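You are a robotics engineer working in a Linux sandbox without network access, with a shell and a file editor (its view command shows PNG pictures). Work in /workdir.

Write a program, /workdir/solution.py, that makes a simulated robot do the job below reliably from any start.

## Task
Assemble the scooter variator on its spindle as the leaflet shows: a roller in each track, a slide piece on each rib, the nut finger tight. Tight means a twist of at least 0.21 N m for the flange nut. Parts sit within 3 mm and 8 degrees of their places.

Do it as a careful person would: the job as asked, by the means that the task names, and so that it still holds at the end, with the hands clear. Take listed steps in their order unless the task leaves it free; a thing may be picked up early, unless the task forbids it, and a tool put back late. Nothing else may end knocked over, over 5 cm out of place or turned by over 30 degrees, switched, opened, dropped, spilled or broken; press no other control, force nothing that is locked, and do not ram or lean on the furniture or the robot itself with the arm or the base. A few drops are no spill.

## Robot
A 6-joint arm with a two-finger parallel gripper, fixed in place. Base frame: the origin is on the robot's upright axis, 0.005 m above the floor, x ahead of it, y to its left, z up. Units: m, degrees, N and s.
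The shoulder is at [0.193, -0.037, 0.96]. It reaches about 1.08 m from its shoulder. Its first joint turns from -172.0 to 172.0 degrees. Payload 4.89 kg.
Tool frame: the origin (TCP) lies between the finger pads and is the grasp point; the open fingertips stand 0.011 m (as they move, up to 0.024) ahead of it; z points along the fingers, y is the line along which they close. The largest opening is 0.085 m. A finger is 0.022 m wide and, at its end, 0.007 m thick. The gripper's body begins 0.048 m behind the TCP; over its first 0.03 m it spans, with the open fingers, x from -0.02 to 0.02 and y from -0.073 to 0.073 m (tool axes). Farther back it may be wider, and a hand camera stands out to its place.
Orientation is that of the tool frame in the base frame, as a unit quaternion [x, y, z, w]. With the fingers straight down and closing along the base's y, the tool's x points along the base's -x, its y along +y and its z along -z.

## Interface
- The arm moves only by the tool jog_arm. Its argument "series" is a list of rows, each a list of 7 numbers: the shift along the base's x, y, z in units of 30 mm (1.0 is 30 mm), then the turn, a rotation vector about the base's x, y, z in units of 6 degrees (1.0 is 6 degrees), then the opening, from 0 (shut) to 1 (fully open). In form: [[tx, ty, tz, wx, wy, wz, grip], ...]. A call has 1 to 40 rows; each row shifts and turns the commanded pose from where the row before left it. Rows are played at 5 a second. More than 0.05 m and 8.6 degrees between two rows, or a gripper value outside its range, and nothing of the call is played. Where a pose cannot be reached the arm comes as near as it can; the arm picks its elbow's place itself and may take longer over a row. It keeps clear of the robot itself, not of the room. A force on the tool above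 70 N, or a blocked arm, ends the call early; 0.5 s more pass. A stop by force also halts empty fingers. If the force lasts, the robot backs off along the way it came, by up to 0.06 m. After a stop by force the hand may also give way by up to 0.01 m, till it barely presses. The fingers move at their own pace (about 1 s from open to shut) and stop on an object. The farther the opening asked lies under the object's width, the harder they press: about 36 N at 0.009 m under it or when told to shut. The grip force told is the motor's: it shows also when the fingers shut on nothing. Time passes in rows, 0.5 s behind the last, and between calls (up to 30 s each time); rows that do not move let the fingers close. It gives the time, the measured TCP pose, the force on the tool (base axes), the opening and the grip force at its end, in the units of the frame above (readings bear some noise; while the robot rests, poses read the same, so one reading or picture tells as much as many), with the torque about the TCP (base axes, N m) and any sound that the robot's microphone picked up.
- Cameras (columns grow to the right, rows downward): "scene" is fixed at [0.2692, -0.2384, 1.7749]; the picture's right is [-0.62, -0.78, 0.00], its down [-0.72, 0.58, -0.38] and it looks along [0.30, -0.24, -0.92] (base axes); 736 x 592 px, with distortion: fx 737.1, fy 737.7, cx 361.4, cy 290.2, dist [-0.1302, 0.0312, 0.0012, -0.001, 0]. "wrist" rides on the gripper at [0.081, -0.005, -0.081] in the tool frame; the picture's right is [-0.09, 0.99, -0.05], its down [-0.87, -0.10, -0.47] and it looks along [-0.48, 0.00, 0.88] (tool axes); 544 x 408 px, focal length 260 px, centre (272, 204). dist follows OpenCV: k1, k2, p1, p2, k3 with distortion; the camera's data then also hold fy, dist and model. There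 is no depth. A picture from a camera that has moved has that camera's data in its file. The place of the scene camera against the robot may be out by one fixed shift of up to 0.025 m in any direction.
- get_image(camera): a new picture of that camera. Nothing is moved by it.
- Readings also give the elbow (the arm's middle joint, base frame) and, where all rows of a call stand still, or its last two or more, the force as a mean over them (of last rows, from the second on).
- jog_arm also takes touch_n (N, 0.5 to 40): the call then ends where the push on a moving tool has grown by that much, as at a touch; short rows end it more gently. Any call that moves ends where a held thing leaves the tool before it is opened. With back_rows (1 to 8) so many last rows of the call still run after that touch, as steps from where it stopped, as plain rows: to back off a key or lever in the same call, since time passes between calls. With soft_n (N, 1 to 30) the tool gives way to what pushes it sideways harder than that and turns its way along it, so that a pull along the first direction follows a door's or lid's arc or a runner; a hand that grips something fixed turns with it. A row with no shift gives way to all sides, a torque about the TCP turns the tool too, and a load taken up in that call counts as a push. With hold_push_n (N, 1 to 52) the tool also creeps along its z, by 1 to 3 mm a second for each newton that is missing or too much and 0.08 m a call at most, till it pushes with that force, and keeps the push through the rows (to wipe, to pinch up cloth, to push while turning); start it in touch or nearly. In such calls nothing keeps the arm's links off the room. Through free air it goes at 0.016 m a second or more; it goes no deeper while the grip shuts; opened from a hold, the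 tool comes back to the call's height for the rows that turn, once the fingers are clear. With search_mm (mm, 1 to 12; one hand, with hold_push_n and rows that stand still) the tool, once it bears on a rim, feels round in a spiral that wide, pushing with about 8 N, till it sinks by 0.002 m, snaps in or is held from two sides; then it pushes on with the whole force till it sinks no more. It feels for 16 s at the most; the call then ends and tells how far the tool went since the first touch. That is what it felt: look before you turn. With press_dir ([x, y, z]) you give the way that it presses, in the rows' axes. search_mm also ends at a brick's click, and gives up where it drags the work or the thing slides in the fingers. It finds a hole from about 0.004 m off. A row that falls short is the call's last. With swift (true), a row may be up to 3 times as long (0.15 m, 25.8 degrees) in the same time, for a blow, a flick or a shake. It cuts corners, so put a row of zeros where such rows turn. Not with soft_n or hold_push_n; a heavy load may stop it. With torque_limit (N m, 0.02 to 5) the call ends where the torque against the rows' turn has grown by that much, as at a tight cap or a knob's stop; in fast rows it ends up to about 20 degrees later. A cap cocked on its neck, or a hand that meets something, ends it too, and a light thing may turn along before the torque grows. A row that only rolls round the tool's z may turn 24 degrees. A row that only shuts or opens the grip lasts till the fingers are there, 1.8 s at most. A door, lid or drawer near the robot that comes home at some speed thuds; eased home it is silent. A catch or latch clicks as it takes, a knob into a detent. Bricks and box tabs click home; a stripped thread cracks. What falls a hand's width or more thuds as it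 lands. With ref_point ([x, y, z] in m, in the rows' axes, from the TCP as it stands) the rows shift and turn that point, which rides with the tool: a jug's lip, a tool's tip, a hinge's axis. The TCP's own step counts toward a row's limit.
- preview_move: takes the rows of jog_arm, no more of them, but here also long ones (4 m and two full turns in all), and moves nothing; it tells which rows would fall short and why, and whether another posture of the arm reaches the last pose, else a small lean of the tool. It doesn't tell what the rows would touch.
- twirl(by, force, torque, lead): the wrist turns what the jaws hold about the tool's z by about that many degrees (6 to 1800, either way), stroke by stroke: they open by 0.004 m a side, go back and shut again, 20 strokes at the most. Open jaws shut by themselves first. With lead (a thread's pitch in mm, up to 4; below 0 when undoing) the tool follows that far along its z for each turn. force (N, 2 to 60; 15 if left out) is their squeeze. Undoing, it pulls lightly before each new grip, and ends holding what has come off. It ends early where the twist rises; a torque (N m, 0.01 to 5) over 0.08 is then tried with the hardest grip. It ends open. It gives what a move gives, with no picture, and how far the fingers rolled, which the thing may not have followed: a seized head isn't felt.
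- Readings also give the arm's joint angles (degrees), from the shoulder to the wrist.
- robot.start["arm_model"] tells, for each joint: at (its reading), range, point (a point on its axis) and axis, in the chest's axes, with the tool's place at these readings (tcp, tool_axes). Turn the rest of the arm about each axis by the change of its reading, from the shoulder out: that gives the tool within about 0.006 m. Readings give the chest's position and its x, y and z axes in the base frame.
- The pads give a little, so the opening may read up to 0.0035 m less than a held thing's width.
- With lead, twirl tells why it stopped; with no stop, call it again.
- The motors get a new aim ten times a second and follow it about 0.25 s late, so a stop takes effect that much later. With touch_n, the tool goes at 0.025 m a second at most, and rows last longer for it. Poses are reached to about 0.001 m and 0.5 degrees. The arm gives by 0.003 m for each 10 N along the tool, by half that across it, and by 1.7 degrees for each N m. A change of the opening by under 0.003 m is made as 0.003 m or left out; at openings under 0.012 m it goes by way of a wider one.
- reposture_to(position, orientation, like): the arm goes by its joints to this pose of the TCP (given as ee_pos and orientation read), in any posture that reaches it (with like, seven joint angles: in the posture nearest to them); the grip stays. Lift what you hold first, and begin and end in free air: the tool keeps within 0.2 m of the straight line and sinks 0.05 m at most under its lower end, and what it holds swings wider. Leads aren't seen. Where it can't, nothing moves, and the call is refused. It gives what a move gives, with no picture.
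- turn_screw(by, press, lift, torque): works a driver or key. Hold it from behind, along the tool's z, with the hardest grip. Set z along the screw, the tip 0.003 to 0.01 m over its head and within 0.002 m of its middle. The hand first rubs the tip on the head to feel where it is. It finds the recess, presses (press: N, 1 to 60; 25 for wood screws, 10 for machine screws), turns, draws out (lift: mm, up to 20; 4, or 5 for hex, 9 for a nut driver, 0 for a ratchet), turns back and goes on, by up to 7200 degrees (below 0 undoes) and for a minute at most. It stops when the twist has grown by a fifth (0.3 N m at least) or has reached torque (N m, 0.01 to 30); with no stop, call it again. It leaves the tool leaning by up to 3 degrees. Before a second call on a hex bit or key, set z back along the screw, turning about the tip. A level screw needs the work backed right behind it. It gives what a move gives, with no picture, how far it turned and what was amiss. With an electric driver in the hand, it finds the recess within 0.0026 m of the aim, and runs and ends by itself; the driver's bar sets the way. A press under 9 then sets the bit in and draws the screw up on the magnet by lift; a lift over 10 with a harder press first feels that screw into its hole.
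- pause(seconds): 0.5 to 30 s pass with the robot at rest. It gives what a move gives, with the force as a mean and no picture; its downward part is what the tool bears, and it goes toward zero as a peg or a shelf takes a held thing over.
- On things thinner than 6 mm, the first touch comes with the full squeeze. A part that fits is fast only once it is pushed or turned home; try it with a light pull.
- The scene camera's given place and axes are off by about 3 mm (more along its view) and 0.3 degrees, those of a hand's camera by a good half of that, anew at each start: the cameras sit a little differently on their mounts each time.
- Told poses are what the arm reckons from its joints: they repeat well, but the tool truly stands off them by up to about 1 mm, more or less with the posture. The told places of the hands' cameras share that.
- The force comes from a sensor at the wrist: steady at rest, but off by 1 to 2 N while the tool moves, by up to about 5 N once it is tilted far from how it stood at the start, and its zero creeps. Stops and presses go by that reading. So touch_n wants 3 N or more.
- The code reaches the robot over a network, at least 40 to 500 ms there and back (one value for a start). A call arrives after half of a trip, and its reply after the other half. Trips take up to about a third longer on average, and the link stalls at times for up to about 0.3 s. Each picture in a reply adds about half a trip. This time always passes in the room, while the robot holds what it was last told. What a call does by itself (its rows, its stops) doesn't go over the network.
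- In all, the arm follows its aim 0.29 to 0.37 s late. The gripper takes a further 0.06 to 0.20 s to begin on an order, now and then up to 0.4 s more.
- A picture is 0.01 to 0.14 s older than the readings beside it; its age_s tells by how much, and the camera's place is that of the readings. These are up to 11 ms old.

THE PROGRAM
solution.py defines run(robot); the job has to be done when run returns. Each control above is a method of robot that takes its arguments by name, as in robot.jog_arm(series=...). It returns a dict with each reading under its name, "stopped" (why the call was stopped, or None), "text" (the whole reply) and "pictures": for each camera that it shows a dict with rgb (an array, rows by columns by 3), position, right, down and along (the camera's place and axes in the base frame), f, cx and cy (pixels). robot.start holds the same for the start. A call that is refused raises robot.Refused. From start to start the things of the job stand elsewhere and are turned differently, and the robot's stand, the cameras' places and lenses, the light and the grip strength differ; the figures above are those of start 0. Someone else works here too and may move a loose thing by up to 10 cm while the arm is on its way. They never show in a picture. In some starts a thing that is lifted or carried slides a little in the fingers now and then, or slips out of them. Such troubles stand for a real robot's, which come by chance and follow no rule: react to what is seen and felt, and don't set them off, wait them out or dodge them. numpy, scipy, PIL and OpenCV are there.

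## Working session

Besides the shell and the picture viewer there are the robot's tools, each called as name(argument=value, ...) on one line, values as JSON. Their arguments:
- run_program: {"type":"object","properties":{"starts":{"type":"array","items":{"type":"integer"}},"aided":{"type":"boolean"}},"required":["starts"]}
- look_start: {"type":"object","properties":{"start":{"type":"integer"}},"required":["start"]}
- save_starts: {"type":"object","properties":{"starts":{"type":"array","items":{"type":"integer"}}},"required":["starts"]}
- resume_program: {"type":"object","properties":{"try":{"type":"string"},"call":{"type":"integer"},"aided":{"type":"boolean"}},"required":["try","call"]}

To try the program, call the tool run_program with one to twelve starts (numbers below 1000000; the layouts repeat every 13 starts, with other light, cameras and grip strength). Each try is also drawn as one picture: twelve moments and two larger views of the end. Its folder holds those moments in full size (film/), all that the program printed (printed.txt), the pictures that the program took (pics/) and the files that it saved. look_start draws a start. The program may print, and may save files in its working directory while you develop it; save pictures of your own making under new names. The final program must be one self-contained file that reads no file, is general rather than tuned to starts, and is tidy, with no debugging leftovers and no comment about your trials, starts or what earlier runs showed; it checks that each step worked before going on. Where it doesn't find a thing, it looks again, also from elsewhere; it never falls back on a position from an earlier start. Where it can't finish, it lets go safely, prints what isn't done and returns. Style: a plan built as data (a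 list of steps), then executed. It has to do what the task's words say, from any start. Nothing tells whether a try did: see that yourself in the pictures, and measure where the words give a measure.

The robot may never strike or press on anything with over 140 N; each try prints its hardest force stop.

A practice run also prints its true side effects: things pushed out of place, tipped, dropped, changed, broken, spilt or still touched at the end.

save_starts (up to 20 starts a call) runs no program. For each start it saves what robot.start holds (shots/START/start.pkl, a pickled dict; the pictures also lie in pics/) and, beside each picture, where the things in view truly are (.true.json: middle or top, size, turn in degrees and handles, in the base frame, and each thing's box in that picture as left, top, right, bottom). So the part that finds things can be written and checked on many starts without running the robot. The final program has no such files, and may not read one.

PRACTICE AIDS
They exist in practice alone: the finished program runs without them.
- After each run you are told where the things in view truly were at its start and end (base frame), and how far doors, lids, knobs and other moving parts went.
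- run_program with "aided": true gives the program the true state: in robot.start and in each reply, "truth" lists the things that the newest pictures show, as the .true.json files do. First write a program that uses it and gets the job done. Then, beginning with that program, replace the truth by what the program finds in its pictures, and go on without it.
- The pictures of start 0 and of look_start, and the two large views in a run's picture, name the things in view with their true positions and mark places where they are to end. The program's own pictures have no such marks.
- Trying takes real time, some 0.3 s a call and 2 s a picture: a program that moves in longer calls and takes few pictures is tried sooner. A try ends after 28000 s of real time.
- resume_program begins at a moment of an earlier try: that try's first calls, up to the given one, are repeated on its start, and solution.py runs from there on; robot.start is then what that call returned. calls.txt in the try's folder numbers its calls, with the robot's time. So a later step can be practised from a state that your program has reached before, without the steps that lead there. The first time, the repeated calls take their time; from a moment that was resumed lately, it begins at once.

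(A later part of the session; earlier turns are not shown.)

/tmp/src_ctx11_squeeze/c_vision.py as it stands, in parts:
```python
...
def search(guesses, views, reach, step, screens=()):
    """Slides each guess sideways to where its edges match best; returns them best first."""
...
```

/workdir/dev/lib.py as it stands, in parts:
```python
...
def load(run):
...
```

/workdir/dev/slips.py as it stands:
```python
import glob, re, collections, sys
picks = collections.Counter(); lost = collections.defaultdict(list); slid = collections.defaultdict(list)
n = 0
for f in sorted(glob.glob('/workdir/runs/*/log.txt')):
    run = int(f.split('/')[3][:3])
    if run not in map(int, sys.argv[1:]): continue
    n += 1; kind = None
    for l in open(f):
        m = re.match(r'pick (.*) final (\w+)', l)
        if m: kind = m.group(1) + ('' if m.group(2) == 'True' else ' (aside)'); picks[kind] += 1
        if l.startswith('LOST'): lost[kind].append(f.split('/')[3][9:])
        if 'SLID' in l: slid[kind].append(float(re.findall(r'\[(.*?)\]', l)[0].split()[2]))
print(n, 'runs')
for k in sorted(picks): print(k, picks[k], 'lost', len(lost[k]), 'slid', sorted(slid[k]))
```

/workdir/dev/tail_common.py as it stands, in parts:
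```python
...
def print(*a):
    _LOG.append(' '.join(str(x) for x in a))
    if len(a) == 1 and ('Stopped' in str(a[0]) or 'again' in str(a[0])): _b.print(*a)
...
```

View /workdir/v/a.png

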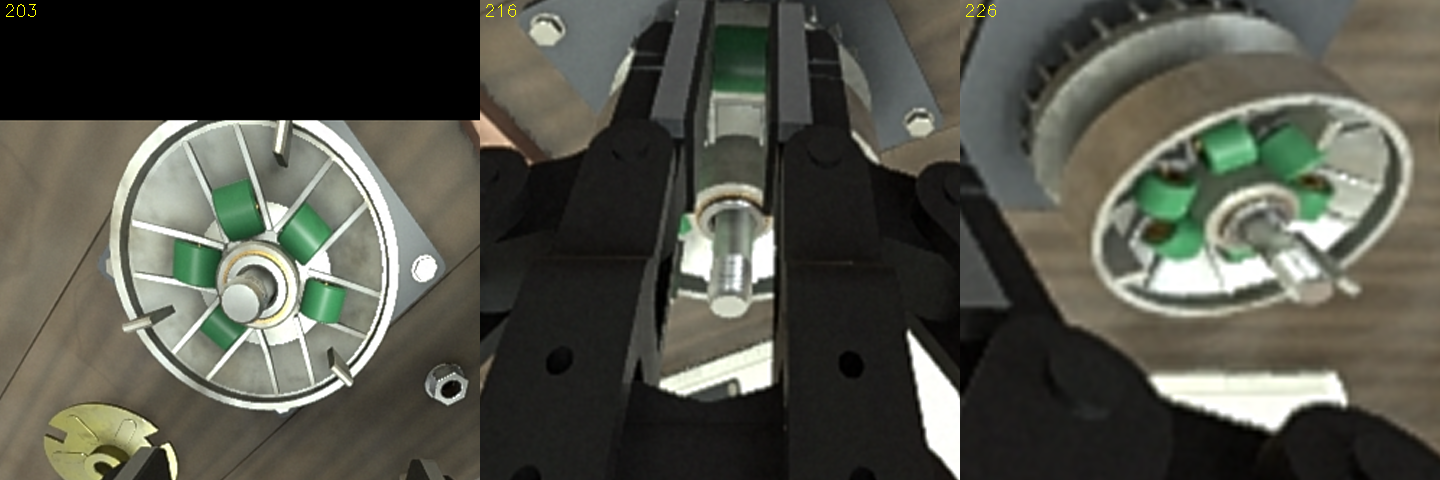

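```bash
cd /workdir && python dev/slips.py 17 18 25 28 38 39 40 42; cat > dev/rolled.py <<'EOF'
import glob,re,pickle,sys,numpy as np
np.set_printoptions(suppress=True,precision=0,linewidth=160)
for f in sorted(glob.glob('/workdir/runs/*/log.txt')):
    run=int(f.split('/')[3][:3])
    if run not in map(int,sys.argv[1:]): continue
    L=open(f).read().split('\n')
    if not any(l.startswith('LOST') for l in L): continue
    try: D=pickle.load(open(f[:-7]+'views.pkl','rb'))
    except Exception as e: print(f,e); continue
    bp,ba,_=D['base']; loc=lambda p:(np.array(p)-bp)@ba
    for l in L:
        m=re.match(r'pick (.*) final (\w+)',l)
        if m: kind=m.group(1)
        if l.startswith('LOST') and kind in('roller','slide piece','flange nut'):
            t,pos=re.search(r' ([\d.]+) \[(.*)\]',l).groups(); t=float(t); pos=np.array(pos.split(),float)
            before=[v for v in D['views'] if v['clock']<t][-1]
            after=[m for m in D['marks'] if m[0] in('inspect','seat','confirm') and m[1]==kind and D['views'][m[6][0]]['clock']>t and m[5]>.4]
            earlier=[loc(m[2]) for m in after]
            start=loc(before['tool'][0]); x=(before['tool'][1][:,0]@ba)
            near=min(earlier,key=lambda p:np.hypot(*(p-pos)[:2])) if earlier else pos*np.nan
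            print(f.split('/')[3],kind[:6],'from',start[:2],'x %.0f'%np.degrees(np.arctan2(x[1],x[0])),'lost',pos,'nearest later',(near-pos)[:2],'z %.0f'%near[2])
EOF
python dev/rolled.py 17 18 25 28 38 39 40 42; python - <<'EOF'
import glob, json, os, numpy as np
run='/workdir/runs/056_start150'
calls=[l.split() for l in open(run+'/calls.txt')]
gi=[int(c[0]) for c in calls if c[3]=='get_image']
pics=sorted(glob.glob(run+'/pics/*.json'), key=lambda f:int(os.path.basename(f).split('_')[0]))
pics=pics[len(pics)-len(gi):]
j=json.load(open(pics[gi.index(216)])); print(j, pics[gi.index(216)], pics[gi.index(213)])
EOF
```

```text
73 runs
drive bush 73 lost 2 slid []
drive bush (aside) 2 lost 0 slid []
flange nut 65 lost 3 slid [-1.6]
flange nut (aside) 5 lost 0 slid []
ramp plate 66 lost 2 slid [0.1]
ramp plate (aside) 21 lost 0 slid []
roller 458 lost 20 slid [1.45, 1.71, 1.81, 2.54]
roller (aside) 37 lost 0 slid []
slide piece 208 lost 8 slid [1.54, 1.7, 1.81, 2.27, 2.86]
slide piece (aside) 40 lost 0 slid []
sliding pulley 74 lost 2 slid [-0.94, -0.33, 2.72, 3.33, 4.2, 5.28, 6.82]
thrust washer 65 lost 4 slid [1.31]
thrust washer (aside) 1 lost 0 slid []
017_start14 roller from [ -2. -91.] x -83 lost [ -2. -91.  79.] nearest later [3. 9.] z 7
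017_start17 roller from [272. 106.] x -96 lost [272. 107.  80.] nearest later [0. 9.] z 9
017_start19 roller from [  13. -155.] x -23 lost [-21. -45. 125.] nearest later [-17.  -7.] z 14
017_start23 roller from [   6. -102.] x 172 lost [ 20. -41. 125.] nearest later [-12.  22.] z 56
018_start13 roller from [ 85. -83.] x -125 lost [-21.  38. 113.] nearest later [  9. -20.] z 57
018_start13 slide  from [ 19. 101.] x -40 lost [ 19. 100.  98.] nearest later [-19.   5.] z 8
018_start19 roller from [ 320. -136.] x -18 lost [252. -96.  80.] nearest later [ 37. -26.] z 7
018_start22 slide  from [  95. -160.] x 153 lost [  78. -113.   79.] nearest later [ 3. -7.] z 8
018_start23 slide  from [-106.  -15.] x -18 lost [-57.   7. 114.] nearest later [29. 15.] z 74
025_start39 slide  from [ 20. 101.] x -40 lost [ 22. 114.  79.] nearest later [-0. -0.] z 9
025_start41 roller from [-63.  90.] x -86 lost [-63.  90.  81.] nearest later [-12.  12.] z 9
025_start41 slide  from [-157.  107.] x 37 lost [-34.  19. 125.] nearest later [ 2. -0.] z 79
028_start43 roller from [  89. -178.] x -149 lost [  88. -178.   81.] nearest later [-22. 106.] z 7
028_start49 roller from [-67. 106.] x -85 lost [-64. 103.  79.] nearest later [5. 8.] z 8
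038_start101 slide  from [-137.   33.] x -19 lost [-137.   33.   78.] nearest later [0. 1.] z 10
038_start102 slide  from [124.  10.] x -39 lost [122.  11.  89.] nearest later [ 1. -1.] z 18
038_start110 roller from [221. 151.] x -118 lost [119. 117.  79.] nearest later [ 28. -11.] z 8
038_start111 roller from [-39.  60.] x -62 lost [-75.  80.  85.] nearest later [16. 24.] z 8
038_start112 roller from [ 36. -65.] x 119 lost [ 21. -38.  90.] nearest later [-16.  12.] z 63
039_start117 roller from [ -79. -122.] x -34 lost [-47. -78.  95.] nearest later [-57.   8.] z 7
039_start117 flange from [  98. -161.] x -117 lost [  98. -161.   73.] nearest later [-0. -0.] z -1
039_start117 flange from [  97. -161.] x -118 lost [ 59. -98.  91.] nearest later [ 5. -9.] z -1
040_start113 roller from [-192.   22.] x -41 lost [-117.    9.   81.] nearest later [-0.  4.] z 8
040_start113 flange from [  -7. -116.] x -170 lost [ -2. -48. 130.] nearest later [ 2. 48.] z 90
040_start125 slide  from [195. 119.] x -132 lost [105.  47.  99.] nearest later [15. 49.] z 4
040_start128 roller from [ 318. -150.] x -78 lost [-74.  -0. 105.] nearest later [nan nan] z nan
040_start129 roller from [ 352. -155.] x -67 lost [ 260. -129.   81.] nearest later [39. -2.] z 8
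040_start132 roller from [-64.  90.] x -86 lost [-66.  94.  80.] nearest later [10. -4.] z 9
040_start132 roller from [223.   7.] x -68 lost [181.   5.  90.] nearest later [9. 1.] z 17
042_start143 roller from [-95. -72.] x -17 lost [-94. -72.  81.] nearest later [-11.  -5.] z 8
042_start143 roller from [267. 156.] x -122 lost [267. 155.  79.] nearest later [3. 7.] z 8
{'position': [0.6995, 0.293, 0.9228], 'right': [0.5789, 0.815, 0.0264], 'down': [0.7006, -0.5137, 0.4953], 'along': [0.4172, -0.2682, -0.8683], 'f': 222.2, 'cx': 272.0, 'cy': 204.0, 'age_s': 0.084} /workdir/runs/056_start150/pics/250_wrist.json /workdir/runs/056_start150/pics/247_wrist.json
```

```bash
cd /workdir && grep -n -B6 -A14 LOST runs/038_start112/log.txt | cut -c1-200 | head -40; grep -h -A3 "SLID" runs/0{17,18,25,28,38,39,40}_*/log.txt | grep -A3 "open 1[123]\." | cut -c1-150; python - <<'EOF'
import cv2, numpy as np
r='/workdir/runs/056_start150/pics/'
ims=[cv2.imread(r+n+'_wrist.png') for n in ('247','250')]
cv2.imwrite('/workdir/v/a.png', np.hstack([cv2.resize(i[170:270,240:340],None,fx=5,fy=5,interpolation=cv2.INTER_CUBIC) for i in ims]))
EOF
```

```text
52-inspect roller [45, 46] q 0.89 moved [-0.41  0.2   0.25] foot 0.4 lean 0.5 tilt 89
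53-pick roller final True lean [-0. -0.  0.] roll -55 open 20.2 tips 11.0 
54-  left 0.4 width 12.0 view 47 q 0.79 before [ 9.82  0.02 27.46] after [ 9.92  0.03 27.46] dyaw 0.2
55-  in hand 48 [-0.74 -0.01  1.39] [0.   0.25 0.11] q 0.77 0.82 px 0.2 open 12.0 
56-     pulley [0.19 0.69] -1.4 q 0.85
57-   STOP stopped in row 3: the held thing left the tool; the commanded pose is now the measured one 312.1
58:LOST stopped in row 5: the force on the tool changed by as much as was asked; the commanded pose now lies on the row's line, as far along as the tool got 322.8 [ 20.93 -37.57  90.  ]
59-roller 4 into a track: the part slipped out of the fingers; trying again
60-     pulley [0.06 0.66] -1.3 q 0.61
61-stock [] 9 of 9
62-inspect roller [55, 56] q 0.76 moved [-0.16 -0.2  -0.46] foot 54.6 lean 19.2 tilt 19
63-pick roller final False lean [24. 27.  0.] roll 100 open 22.7 tips 58.2 
64-  left 0.3 width 14.8 view 57 q 0.33 before [ 6.96  0.64 24.63] after [ 7.99 -0.07 23.91] dyaw -0.4
65-  set down [ 60.   105.     7.35] left 0.0 lean [-8. 47.  0.] drop 6.5
66-inspect roller [58, 59, 60, 61] q 0.88 moved [ 4.04 -1.29  0.3 ] foot 0.1 lean 1.4 tilt 89
67-pick roller final True lean [ 0. -0.  0.] roll 23 open 20.2 tips 10.8 
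68-  left -0.2 width 12.0 view 62 q 0.81 before [ 9.52 -0.68 27.04] after [ 9.91  0.06 27.04] dyaw -0.4
69-  in hand 63 [-0.56 -0.    0.96] [0.   0.18 0.24] q 0.81 0.83 px 0.2 open 12.0 
70-     pulley [0.25 0.29] -1.3 q 0.27
71-  bears, left 3.24 [-0.25  3.24  0.57] stopped in row 4: the force on
72-  bears, left 3.64 [-0.41  3.64  1.41] stopped in row 4: the force on
  in hand 62 [ 0.01 -0.    1.45] [-0.   -0.24  0.05] q 0.34 0.85 px 1.5 open 12.2 SLID
     pulley [ 0.01 -0.62] -2.3 q 0.69
  bears, left 0.65 [0.11 0.65 0.12] stopped in row 5: the force on
     pulley [-0.51 -0.19] 2.5 q 0.64
--
  in hand 42 [-0.18  0.    1.71] [ 0.   -0.02 -0.62] q 0.14 0.79 px 1.5 open 12.1 SLID
     pulley [-0.07 -0.39] -2.7 q 0.57
  bears, left 2.65 [0.36 2.65 0.69] stopped in row 5: the force on
  bears, left 2.05 [-0.1   2.05  1.49] stopped in row 4: the force on
--
  in hand 67 [ 0.17 -0.01  2.54] [-0.    0.1   0.36] q 0.13 0.83 px 3.2 open 12.8 SLID
     pulley [-0.41 -1.23] -1.7 q 0.75
  bears, left 0.85 [-0.09  0.85 -0.1 ] stopped in row 5: the force on
     pulley [ 1.09 -0.31] -4.5 q 0.74
--
  in hand 39 [-0.45 -0.    1.81] [-0.   -0.43 -0.6 ] q 0.16 0.74 px 1.6 open 12.5 SLID
     pulley [-0.21  0.42] 0.3 q 0.51
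  bears, left 2.53 [-0.23  2.53 -0.16] stopped in row 5: the force on
  bears, left 5.63 [-0.31  5.63  1.78] stopped in row 3: the force on
```

View /workdir/v/a.png

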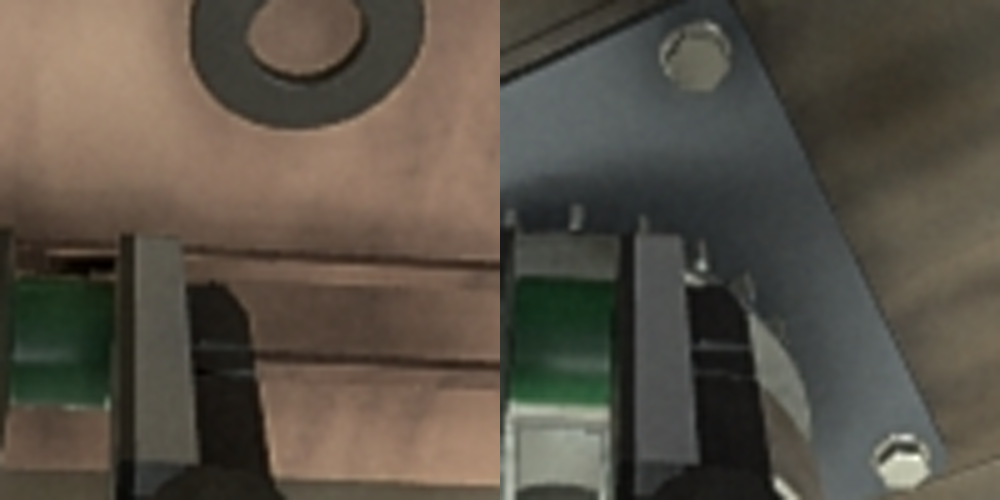

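```bash
cd /workdir && for n in 044 045 046 049 050 052 053; do echo "== $n"; awk '/^def _see/{f=1} f&&/^def _[a-z]*\(job, r/{g=1} g' runs/${n}_start143/solution.py | grep -v "_b.print\|_mark" | head -13 | cut -c1-170; head -12 runs/${n}_start143/printed.txt | cut -c1-130; done; sed -n 140,250p src/b_shapes.py
```

```text
== 044
{'clock': 516.6, 'ee_pos': [0.6982, -0.4837, 0.8333], 'opening': 0.0124, 'ft_force': [0.5, 0.0, 0.6], 'wrist_torque': [0.0, 0.08, 
0 from 0.1 -0.2 at -0.4 -0.1 -4.3 F -0.8 1.0 1.8 T -0.090 -0.080 stopped in row 5: the force on the tool changed by as much a 0.01
0.6 from 0.8 0.8 at 0.3 0.7 -3.9 F -0.8 0.8 1.8 T -0.079 -0.071 stopped in row 5: the force on the tool changed by as much a 0.012
-0.6 from -0.1 -0.5 at -0.4 -0.5 -4.4 F -0.7 0.5 1.5 T -0.098 -0.059 stopped in row 5: the force on the tool changed by as much a 
1.2 from 0.6 1.3 at 0.3 1.1 -0.8 F -0.2 0.4 1.4 T -0.057 0.027 stopped in row 4: the force on the tool changed by as much a 0.0124
-1.2 from 0.1 -0.9 at -0.1 -0.8 -4.3 F -0.5 0.3 1.5 T -0.048 0.016 stopped in row 5: the force on the tool changed by as much a 0.
1.8 from 0.2 1.7 at -0.0 1.6 -7.4 F -0.0 0.5 2.2 T -0.080 -0.081  0.0
-1.8 from 0.2 -2.5 at 0.3 -2.3 -6.9 F -0.3 0.7 1.5 T -0.134 -0.104  0.0
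2.4 from 0.3 2.5 at 0.5 2.7 -7.7 F -0.7 0.4 1.0 T -0.048 -0.065 stopped in row 5: the force on the tool changed by as much a 0.0
-2.4 from 0.4 -1.9 at 0.0 -2.1 -6.8 F -0.2 -0.3 2.3 T 0.019 -0.093  0.0
[{'name': 'sliding pulley', 'centre': [0.693, -0.441, 0.793], 'size': [0.092, 0.092, 0.038], 'yaw': -142.0, 'tilt': 0, 'foot_top_z
== 045
at 0.1 -1.9 -4.5 {'clock': 528.9, 'opening': 0.0124, 'ft_force': [0.5, 1.0, 1.7], 'stopped': "stopped in row 5: the force on the t
['steel drive bush', [0.692, -0.441, 0.79], [0.019, 0.019, 0.034], -49.0, 0, [0.774, 0.807]]
['sliding pulley', [0.692, -0.441, 0.793], [0.092, 0.092, 0.038], -146.0, 1, [0.773, 0.813]]
['green roller', [0.695, -0.475, 0.8], [0.015, 0.012, 0.015], 98.0, 1, [0.792, 0.808]]
['green roller', [0.691, -0.42, 0.793], [0.015, 0.012, 0.015], -87.0, 106, [0.784, 0.802]]
== 046
at 0.6 0.9 -3.9 {'clock': 538.0, 'opening': 0.0124, 'ft_force': [0.6, 0.8, 2.0], 'stopped': "stopped in row 4: the force on the to
['steel drive bush', [0.693, -0.441, 0.79], [0.019, 0.019, 0.034], -45.0, 0, [0.773, 0.807]]
['sliding pulley', [0.693, -0.441, 0.793], [0.092, 0.092, 0.038], -142.0, 0, [0.773, 0.812]]
['green roller', [0.698, -0.475, 0.8], [0.015, 0.012, 0.015], 98.0, 1, [0.793, 0.808]]
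['green roller', [0.69, -0.42, 0.793], [0.015, 0.012, 0.015], -83.0, 105, [0.783, 0.802]]
== 049
look 0 6 track -150 q 0.75 [21.12  0.22 19.89] [ 0.01 -0.68  0.74]
look 0 6 track -30 q 0.06 [18.97 -2.38 20.28] [0.   0.64 0.77]
look 0 6 track 30 q 0.71 [21.36 -0.16 20.6 ] [0.05 0.78 0.62]
look 0 6 track 90 q 0.09 [19.8  -2.24 19.49] [-0.03 -0.65  0.76]
look 1 8 track -150 q 0.79 [21.24  0.84 20.71] [-0.05 -0.81  0.58]
look 1 8 track -30 q 0.10 [20.23  2.52 20.16] [-1.   -0.07  0.  ]
look 1 8 track 30 q 0.72 [21.45 -1.08 21.16] [-0.03  0.88  0.47]
look 1 8 track 90 q 0.07 [17.97 -2.09 20.08] [-0.02 -0.82  0.58]
look 2 10 track -153 q 0.79 [20.99  1.15 21.9 ] [-0.03 -0.88  0.47]
look 2 10 track -33 q 0.09 [17.75  0.26 19.92] [-0.02 -0.65  0.76]
look 2 10 track 27 q 0.73 [21.39 -1.06 21.64] [-0.04  0.89  0.46]
look 2 10 track 87 q 0.07 [18.86 -2.79 19.7 ] [0.   0.64 0.77]
== 050
look 0 6 track -149 q 0.74 [21.13  0.21 19.6 ] [-0.01 -0.67  0.74]
look 0 6 track -29 q 0.05 [20.02  2.25 20.34] [-0.   -0.64  0.77]
look 0 6 track 31 q 0.70 [21.45 -0.13 20.46] [0.03 0.78 0.63]
look 0 6 track 91 q 0.09 [19.77 -2.41 20.26] [-0.01 -0.81  0.58]
look 1 8 track -153 q 0.79 [20.99  1.14 21.82] [-0.01 -0.88  0.48]
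look 1 8 track -33 q 0.12 [16.96  0.29 19.42] [-0.01 -0.65  0.76]
look 1 8 track 27 q 0.72 [21.34 -0.96 21.93] [-0.04  0.89  0.46]
look 1 8 track 87 q 0.07 [19.16  3.22 20.22] [-0.    0.65  0.76]
look 2 10 track -160 q 0.80 [20.99  1.13 21.83] [-0.03 -0.89  0.45]
look 2 10 track -40 q 0.16 [18.09  0.48 19.54] [-0.   -0.64  0.77]
look 2 10 track 20 q 0.74 [21.31 -1.11 21.52] [-0.02  0.87  0.49]
look 2 10 track 80 q 0.04 [18.14 -0.36 20.98] [ 0.01 -0.63  0.77]
== 052
def _press(job, r, tilt=33, swing_by=8, opening=64):
    arm = job.arm; seat = nearest_seat(job.roller_seats(), r.pose); outward, _, across = seat.axes.T
    across = across * np.sign(r.pose.axes[:, 2] @ across * r.pose.axes[2, 2])
    lean = turn(np.cross(outward, across) * swing_by) @ turn(np.cross(outward, UP) * tilt)
    corner = seat.p - outward * 1.0 + across * 7.3 - UP * 1.7
    at = corner + lean @ (outward * PAD_HALF - across * opening / 2 + UP * tip_reach(opening))
    tool = min((Pose(at, lean @ downward(seat.yaw + by)) for by in (0, 180)), key=lambda p: abs(arm.links.roll(p)))
    F = np.c_[outward, across, UP]
    job.hand.travel(tool.shifted(UP * HOVER), opening); arm.grip(opening)
    arm.settle(tool.shifted(UP * 24), 0.3)
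    for f in (4, 4):
        arm.lower(tool.p[2] - 2, f)
    arm.move(arm.aim.shifted(0.7 * UP), arm.aim.shifted(0.7 * UP - 2.5 * across), pace=1, touch_n=5)
look 0 6 track -149 q 0.75 [21.21  0.26 19.38] [-0.   -0.67  0.74]
look 0 6 track 31 q 0.71 [21.45 -0.2  20.21] [0.03 0.77 0.63]
  room -1.5076735289987404 True
  down [ 0.37 -0.03  9.09] [ 0.77 -0.13 -0.4 ]
  down [0.25 0.37 0.59] [ 0.04  0.72 -0.6 ]
  aside [-0.08 -0.06  1.39] [0.96 1.72 0.4 ]
  room -1.6519082102026452 True
  down [-0.1   0.28  0.79] [1.48 1.33 1.6 ]
  down [-0.57  0.67 -0.21] [1.76 1.4  2.3 ]
  aside [-0.24  0.24  0.79] [1.6  1.73 1.6 ]
look 1 12 track -149 q 0.76 [21.57  0.77 20.36] [-0.05 -0.82  0.57]
look 1 12 track 31 q 0.78 [21.48 -0.84 20.46] [-0.02  0.84  0.54]
== 053
def _press(job, r, tilt=22, swing_by=0, opening=54):
    arm = job.arm; seat = nearest_seat(job.roller_seats(), r.pose); outward, _, across = seat.axes.T
    across = across * np.sign(r.pose.axes[:, 2] @ across * r.pose.axes[2, 2])
    lean = turn(np.cross(outward, across) * swing_by) @ turn(np.cross(outward, UP) * tilt)
    corner = seat.p - outward * 1.5 + across * 7.6 - UP * 1.7
    at = corner + lean @ (outward * PAD_HALF - across * opening / 2 + UP * tip_reach(opening))
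    tool = min((Pose(at, lean @ downward(seat.yaw + by)) for by in (0, 180)), key=lambda p: abs(arm.links.roll(p)))
    F = np.c_[outward, across, UP]
    job.hand.travel(tool.shifted(UP * HOVER), opening); arm.grip(opening)
    arm.settle(tool.shifted(UP * 24), 0.3)
    for f in (4, 4):
        arm.lower(tool.p[2] - 2, f)
    arm.grip(opening); arm.move(tool.shifted(UP * 12), tool.shifted(UP * HOVER), pace=3, touch_n=15)
look 0 6 track -150 q 0.79 [21.12  0.27 19.47] [-0.01 -0.68  0.74]
look 0 6 track 30 q 0.72 [21.71 -0.21 19.47] [-0.    0.67  0.74]
  room 0.056463285312588596 True
  down [ 0.12 -0.22  1.06] [ 0.43  0.25 -0.3 ]
  down [ 0.03 -0.27 -1.24] [0.26 0.15 1.5 ]
  width 48.4
  aside [ 0.62  0.31 -0.24] [1.49 1.81 2.3 ]
  room 0.056477017238968585 True
  down [-0.04  0.06  1.26] [1.23 0.32 2.2 ]
  down [-0.01 -0.07  1.06] [0.94 0.61 1.6 ]
  width 47.3
  aside [0.19 0.27 2.46] [ 0.57 -0.22  2.8 ]
    [cylinder(12.5, -1.4, 1.4)], bite=2.7, rests=((STANDING, 0), (turn(EY * 25), 360)),
    rings=((12.4, 4), (6.4, 4)))
NUT = Kind("flange nut", [
    circle(11.95, 1.9, side=1, count=32, weight=0.7), circle(6.1, 12.6),
    around(6, [line([9.0, -5.2, 12.6], [9.0, 5.2, 12.6], UP, EX, step=2),
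               line([9.0, 5.2, 2.2], [9.0, 5.2, 12.6], EX, heading(60))]),
    circle(11.95, 0, -UP, count=32), circle(6.4, 0, -UP)],
    [cylinder(12, 0, 2.2), cylinder(9.2, 2.2, 12.6)], bite=8.4,
    rests=((STANDING, 60), (INVERTED, 60), (turn(EY * 105), 360)),
    rings=((6.1, 12.6), (9.4, 12.6), (12, 2)))


@dataclass(eq=False)
class Part:
    kind: Kind
    pose: Pose
    scale: float
    quality: float = 0.0      # share of the model's visible edges found in the pictures

    def at(self, pose):
        return Part(self.kind, pose, self.scale)

    def solids(self):
        return [s.placed(self.pose, self.scale) for s in self.kind.solids]

    def centre(self):
        return self.pose.to_world(UP * (self.kind.low + self.kind.high) / 2 * self.scale)

    def hull(self):
        return np.vstack([solid.rims() for solid in self.solids()])

    def foot(self):
        return self.hull()[:, 2].min()

    def turned(self, rotation):
        """The same part, turned about its centre."""
        centre = self.centre()
        return self.at(Pose(centre + rotation @ (self.pose.p - centre), rotation @ self.pose.axes))

    def resting(self, spot):
        """The same part, shifted so that it rests on the spot."""
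        return self.at(self.pose.shifted(spot - [*self.centre()[:2], self.foot()]))

    def upmost(self):
        """The direction in the part that would be straight up if it lay on a level surface."""
        axes = self.pose.axes
        if self.kind is not SLIDER and abs(axes[2, 2]) < 0.7:
            return unit(UP - axes[:, 2] * axes[2, 2])
        index = abs(axes[2]).argmax() if self.kind is SLIDER else 2
        return axes[:, index] * np.sign(axes[2, index])

    def levelled(self):
        return self.turned(swing(self.upmost(), UP))


def ways_to_lie(kind, scale, spot):
    """The part on the spot, on each of its faces and turned every way."""
    return [Part(kind, Pose(spot, turn(UP * yaw) @ rest), scale).resting(spot)
            for rest, period in kind.rests for yaw in range(0, max(period, 1), 5 if kind.large else 15)]


def ways_to_lodge(kind, scale, spot):
    """The part at every slant, sunk more or less into uneven ground."""
    return [Part(kind, Pose(spot, axes), scale).resting(spot - UP * sunk)
            for axes, sunk in zip(Rotation.random(200, 0).as_matrix(), itertools.cycle((0, 2.5, 5)))]


# ------------------------------------------------------------------ model of the hand

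FULL_OPENING, PAD_HALF, PAD_THICK = 85.0, 11.0, 7.0
WRIST_RADIUS = 45.0


def tip_reach(opening):
    """How far the fingertips stand ahead of the TCP; the fingers swing on parallel links."""
    return float(np.sqrt(57.5 ** 2 - (opening / 2 - 5.5) ** 2)) - 33.3


def finger_slabs(opening):
    """One finger as slabs, each between two sections: z, half width in x, inner y, outer y."""
    tip, y = tip_reach(opening), opening / 2
    pad = [(tip - back, PAD_HALF, y, y + PAD_THICK) for back in (0, 14, 37)]
    links = [(tip - 6, 7, y, y + 10.5), (tip - 10, 7, y, y + 13), (tip - 22, 7, y, y + 13),
             (tip - 37, 7, y, y + 13), (tip - 41, 19.5, y, y + 16), (tip - 49, 19.5, y, y + 32),
             (-62, 19.5, 0, max(63, y + 32)), (-80, 19.5, 0, 68)]
    return [*zip(pad, pad[1:]), *zip(links, links[1:])]


def finger_points(opening):
    """Points on both fingers and their links, in the tool frame."""
    levels = np.vstack([np.linspace(a, b, 2, endpoint=False) for a, b in finger_slabs(opening)])
    return np.array([[x * half, side * y, z] for z, half, inner, outer in levels
                     for x in (-1, -0.5, 0, 0.5, 1) for y in (inner, outer) for side in (-1, 1)])


def swept_tips(opening, width):
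    """Points close together on the area that the fingertips sweep as they shut on that width."""
    return np.array([[x, side * y, tip_reach(max(width, 2 * (y - PAD_THICK)))] for side in (-1, 1)
                     for x in np.linspace(-PAD_HALF, PAD_HALF, 11)
                     for y in np.linspace(width / 2, opening / 2 + PAD_THICK, 6)])


def body_points():
    """Points on the hand's body, its camera and the arm's last link, in the tool frame."""
    camera = itertools.product(range(58, 103, 11), range(-22, 23, 11), (-64, -104))
    plug = itertools.product((-62, -51), range(-18, 19, 12), (-82, -120))
    return np.vstack([*(COMPASS * 42 + UP * z for z in (-80, -105, -130, -180)), list(camera), list(plug)])


BODY_POINTS = body_points()
```

```bash
cd /workdir && for n in 049 050; do echo "== $n"; awk '/^def _see/{f=1} f&&/return out/{g=1} g' runs/${n}_start143/solution.py | grep -v "_mark" | cut -c1-190;  grep -v "^look" runs/${n}_start143/printed.txt | cut -c1-150; grep -v "pulley \[" runs/${n}_start143/log.txt | cut -c1-150 | head -24; done
```

```text
== 049
    return out
def _run(robot):
    job, views = _resume(robot); arm = job.arm
    for n in range(3):
        bad = [r for r in _see(job, 'look %d' % n) if r.quality > 0.5 and 0.25 < abs(r.pose.axes[2, 2]) < 0.94]
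        if not bad or n == 2: break
        for r in bad: job.press_level(r)
  press level roll -10 slack 81 True
    down [-0.07  0.35  4.89] [0.2, 0.5, 0.7]
    aside [-0.28 -1.28  5.79] [0.3, 0.4, 0.5]
  press level roll -16 slack 48 True
    down [ 0.05 -0.14  1.49] [0.7, 0.2, 1.8]
    aside [-0.38 -1.27  2.79] [0.0, 1.2, 1.4]
  press level roll -10 slack 80 True
    down [ 0.23 -0.04  1.39] [0.6, 0.7, 1.7]
    aside [ 0.59 -1.46  2.19] [0.5, 0.3, 1.1]
  press level roll -16 slack 47 True
    down [ 0.06 -0.34  1.19] [0.4, 0.7, 2.2]
    aside [-0.92 -2.2   2.69] [0.5, 1.0, 1.1]
real 66 s, cpu 7 s
== 050
    return out
def _run(robot):
    job, views = _resume(robot); arm = job.arm
    for n in range(3):
        bad = [r for r in _see(job, 'look %d' % n) if r.quality > 0.5 and 0.25 < abs(r.pose.axes[2, 2]) < 0.94]
        if not bad or n == 2: break
        for r in bad: job.press_level(r)
  press level roll -10 slack 81 True
    down [ 0.35 -0.43  1.29] [-0.1, 0.1, 2.2]
    down [ 0.31 -0.56  1.29] [0.0, 0.3, 1.7]
    aside [-1.21 -2.51  2.19] [0.3, 0.5, 0.8]
  press level roll -16 slack 48 True
    down [0.12 0.29 1.69] [0.6, 0.1, 2.2]
    down [0.15 0.15 1.59] [0.8, 0.3, 1.7]
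    aside [-1.63 -2.28  2.09] [0.6, 1.3, 1.2]
  press level roll -13 slack 85 True
    down [-0.39 -0.16  1.59] [0.8, 0.3, 2.7]
    down [-0.39 -0.38  1.59] [0.7, 0.4, 2.9]
    aside [-1.24 -3.08  1.89] [0.1, 0.7, 0.7]
  press level roll -19 slack 48 True
    down [0.13 0.59 1.49] [0.9, 0.2, 1.9]
    down [0.26 0.63 1.49] [0.5, 0.3, 2.0]
    aside [-1.32 -3.5   2.19] [0.6, 1.3, 1.5]
real 91 s, cpu 8 s
```

```bash
cd /workdir && awk '/def press_level/{f=1} /def set_on_rib/{f=0} f' runs/050_start143/solution.py | cut -c1-170; cat runs/053_start143/printed.txt | tail -4; awk '/^def _press/{f=1} /^def _run/{f=0} f' runs/053_start143/solution.py | tail -9 | cut -c1-170; M=26 Z=480 C=3 python dev/crop.py 056_start150 0.795 0.205 0.794 238 240 242 246 252 267
```

```text
    def press_level(self, roller):
        """Presses down the raised end of a roller that sits askew on the walls of its track.

        There is room for the corner of one fingertip; the other finger stays outside the rim.
        """
        arm, seat, opening = self.arm, nearest_seat(self.roller_seats(), roller.pose), 32
        outward, _, across = seat.axes.T
        across = across * np.sign(roller.pose.axes[:, 2] @ across * roller.pose.axes[2, 2])
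        lean = turn(np.cross(across, UP) * 22)
        corner = seat.p + outward * 5.5 + across * 7.3 - UP * 1.7         # on top of the wall
        at = corner + outward * opening / 2 + lean @ (across * PAD_HALF + UP * tip_reach(opening))
        tool = min((Pose(at, lean @ downward(seat.yaw + by)) for by in (90, -90)),
                   key=lambda pose: abs(arm.links.roll(pose)))
        print("  press level", "roll %.0f slack %.0f" % (arm.links.roll(tool), arm.links.slack(tool)), self.hand.allows(tool, self.bench.obstacles()))  #DBG
        if self.hand.allows(tool, self.bench.obstacles()):
            self.hand.travel(tool.shifted(UP * HOVER), opening)
            arm.settle(tool.shifted(UP * 12), 0.3)
            arm.lower(at[2] - 2)
            print("    down", (arm.pose.p - at) @ np.c_[outward, across, UP], arm.reading["ft_force"])  #DBG
            arm.lower(at[2] - 2)
            print("    down", (arm.pose.p - at) @ np.c_[outward, across, UP], arm.reading["ft_force"])  #DBG
            rubbing = [arm.aim.shifted(0.8 * UP - 0.4 * n * across + 1.5 * (-1) ** n * outward) for n in range(8)]
            arm.move(arm.aim.shifted(0.8 * UP), *rubbing, pace=1.6, touch_n=8)
            print("    aside", (arm.pose.p - at) @ np.c_[outward, across, UP], arm.reading["ft_force"])  #DBG
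            arm.move(tool.shifted(UP * 12), pace=3)
            arm.rise(self.way_clear())

  down [-0.01 -0.07  1.06] [0.94 0.61 1.6 ]
  width 47.3
  aside [0.19 0.27 2.46] [ 0.57 -0.22  2.8 ]
look 1 12 track -151 q 0.76 [21.25  0.22 19.31] [-0.02 -0.65  0.76]
    arm.settle(tool.shifted(UP * 24), 0.3)
    for f in (4, 4):
        arm.lower(tool.p[2] - 2, f)
        _b.print('  down', (arm.pose.p - tool.p) @ F, arm.reading['ft_force'] @ F)
    _mark('down', r, [arm.look()])
    arm.move(arm.aim.shifted(1.0 * UP), pace=1); arm.grip(opening - 8); arm.move(rest=5); _b.print('  width %.1f' % arm.opening)
    _b.print('  aside', (arm.pose.p - tool.p) @ F, arm.reading['ft_force'] @ F)
    _mark('aside', r, [arm.look()])
    arm.grip(opening); arm.move(tool.shifted(UP * 12), tool.shifted(UP * HOVER), pace=3, touch_n=15)
```

View /workdir/v/a.png

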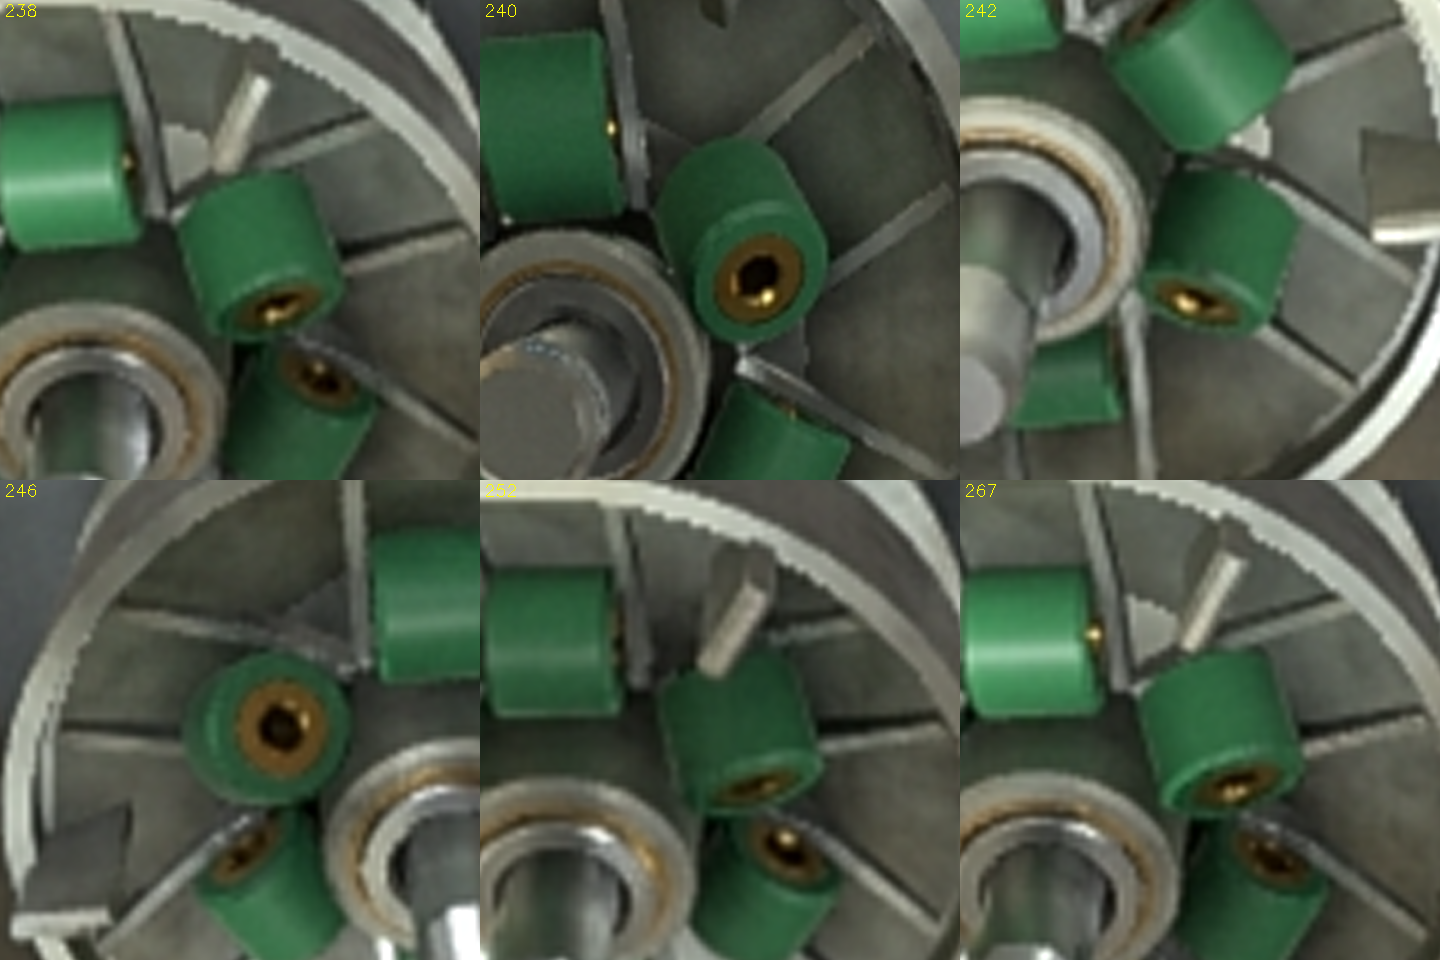

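```bash
cd /workdir && sed -n 1,154p src/a_geom.py | grep -v '^\s*$' | sed -n 18,140p; nproc
```

```text
    """This attempt at a step came to nothing; another one may do."""
class Failed(Exception):
    """A step cannot be finished."""
# ------------------------------------------------------------------ geometry
def unit(v):
    return v / np.maximum(np.linalg.norm(v, axis=-1, keepdims=True), 1e-9)
def wrap(angle, period=360.0):
    return (angle + period / 2) % period - period / 2
def heading(angle):
    return np.array([np.cos(np.radians(angle)), np.sin(np.radians(angle)), 0.0])
COMPASS = np.array([heading(a) for a in np.arange(7.5, 360, 15)])
def bearing(v):
    return float(np.degrees(np.arctan2(v[1], v[0])))
def apart(a, b):
    """Horizontal distance."""
    return float(np.hypot(a[0] - b[0], a[1] - b[1]))
def angle_between(a, b):
    return float(np.degrees(np.arctan2(np.linalg.norm(np.cross(a, b)), a @ b)))
def turn(rotvec):
    return cv2.Rodrigues(np.radians(np.asarray(rotvec, float)))[0]
def rotvec_of(matrix):
    return Rotation.from_matrix(matrix).as_rotvec(degrees=True)
def swing(a, b):
    """The shortest rotation that takes direction a to direction b."""
    return turn(unit(np.cross(a, b)) * angle_between(a, b))
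def downward(yaw):
    """Tool axes with the fingers down and the hand camera looking toward the bearing yaw."""
    return turn(UP * yaw) @ np.diag([-1.0, 1.0, -1.0])
def lean_and_yaw(axes):
    """Splits tool axes so that axes = turn(lean) @ downward(yaw)."""
    lean = swing(-UP, axes[:, 2])
    return rotvec_of(lean), bearing(-lean.T @ axes[:, 0])
class Pose:
    def __init__(self, p, axes=None):
        self.p = np.array(p, float)
        self.axes = np.eye(3) if axes is None else axes
    def __matmul__(self, other):
        return Pose(self.to_world(other.p), self.axes @ other.axes)
    def inverse(self):
        return Pose(-self.p @ self.axes, self.axes.T)
    def to_world(self, points):
        return np.asarray(points) @ self.axes.T + self.p
    def to_local(self, points):
        return (points - self.p) @ self.axes
    def shifted(self, by):
        return Pose(self.p + by, self.axes)
    @property
    def yaw(self):
        return bearing(self.axes[:, 0])
    @property
    def tilt(self):
        return angle_between(self.axes[:, 2], UP)
@dataclass
class Solid:
    """A prism with a rounded rectangular section, standing on its pose's origin."""
    pose: Pose
    height: float
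    radius: float = 0.0
    half: tuple = (0.0, 0.0)
    bore: float = -np.inf
    def placed(self, pose, scale):
        return Solid(pose @ Pose(self.pose.p * scale, self.pose.axes), self.height * scale,
                     self.radius * scale, (self.half[0] * scale, self.half[1] * scale), self.bore * scale)
    def rims(self):
        """Points round its lower and upper rim."""
        section = COMPASS * self.radius + np.sign(COMPASS) * [*self.half, 0]
        return self.pose.to_world(np.vstack([section, section + UP * self.height]))
    def distance(self, points):
        """Signed distance of points from the solid."""
        def outside(a, b):
            return np.hypot(np.maximum(a, 0), np.maximum(b, 0)) + np.minimum(np.maximum(a, b), 0)
        q = self.pose.to_local(points)
        section = outside(abs(q[..., 0]) - self.half[0], abs(q[..., 1]) - self.half[1])
        return outside(np.maximum(section - self.radius, self.bore - section),
                       abs(q[..., 2] - self.height / 2) - self.height / 2)
def cylinder(radius, low, high, at=(0, 0), bore=-np.inf):
    return Solid(Pose([at[0], at[1], low]), high - low, radius, bore=bore)
def clearance(points, solids, enough=30.0):
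    """The least distance between the points and the solids, capped at enough."""
    centre = points.mean(0)
    spread = np.linalg.norm(points - centre, axis=1).max()
    least = enough
    for solid in solids:
        if solid.distance(centre) - spread < least:
            least = min(least, solid.distance(points).min())
    return float(least)
2
```

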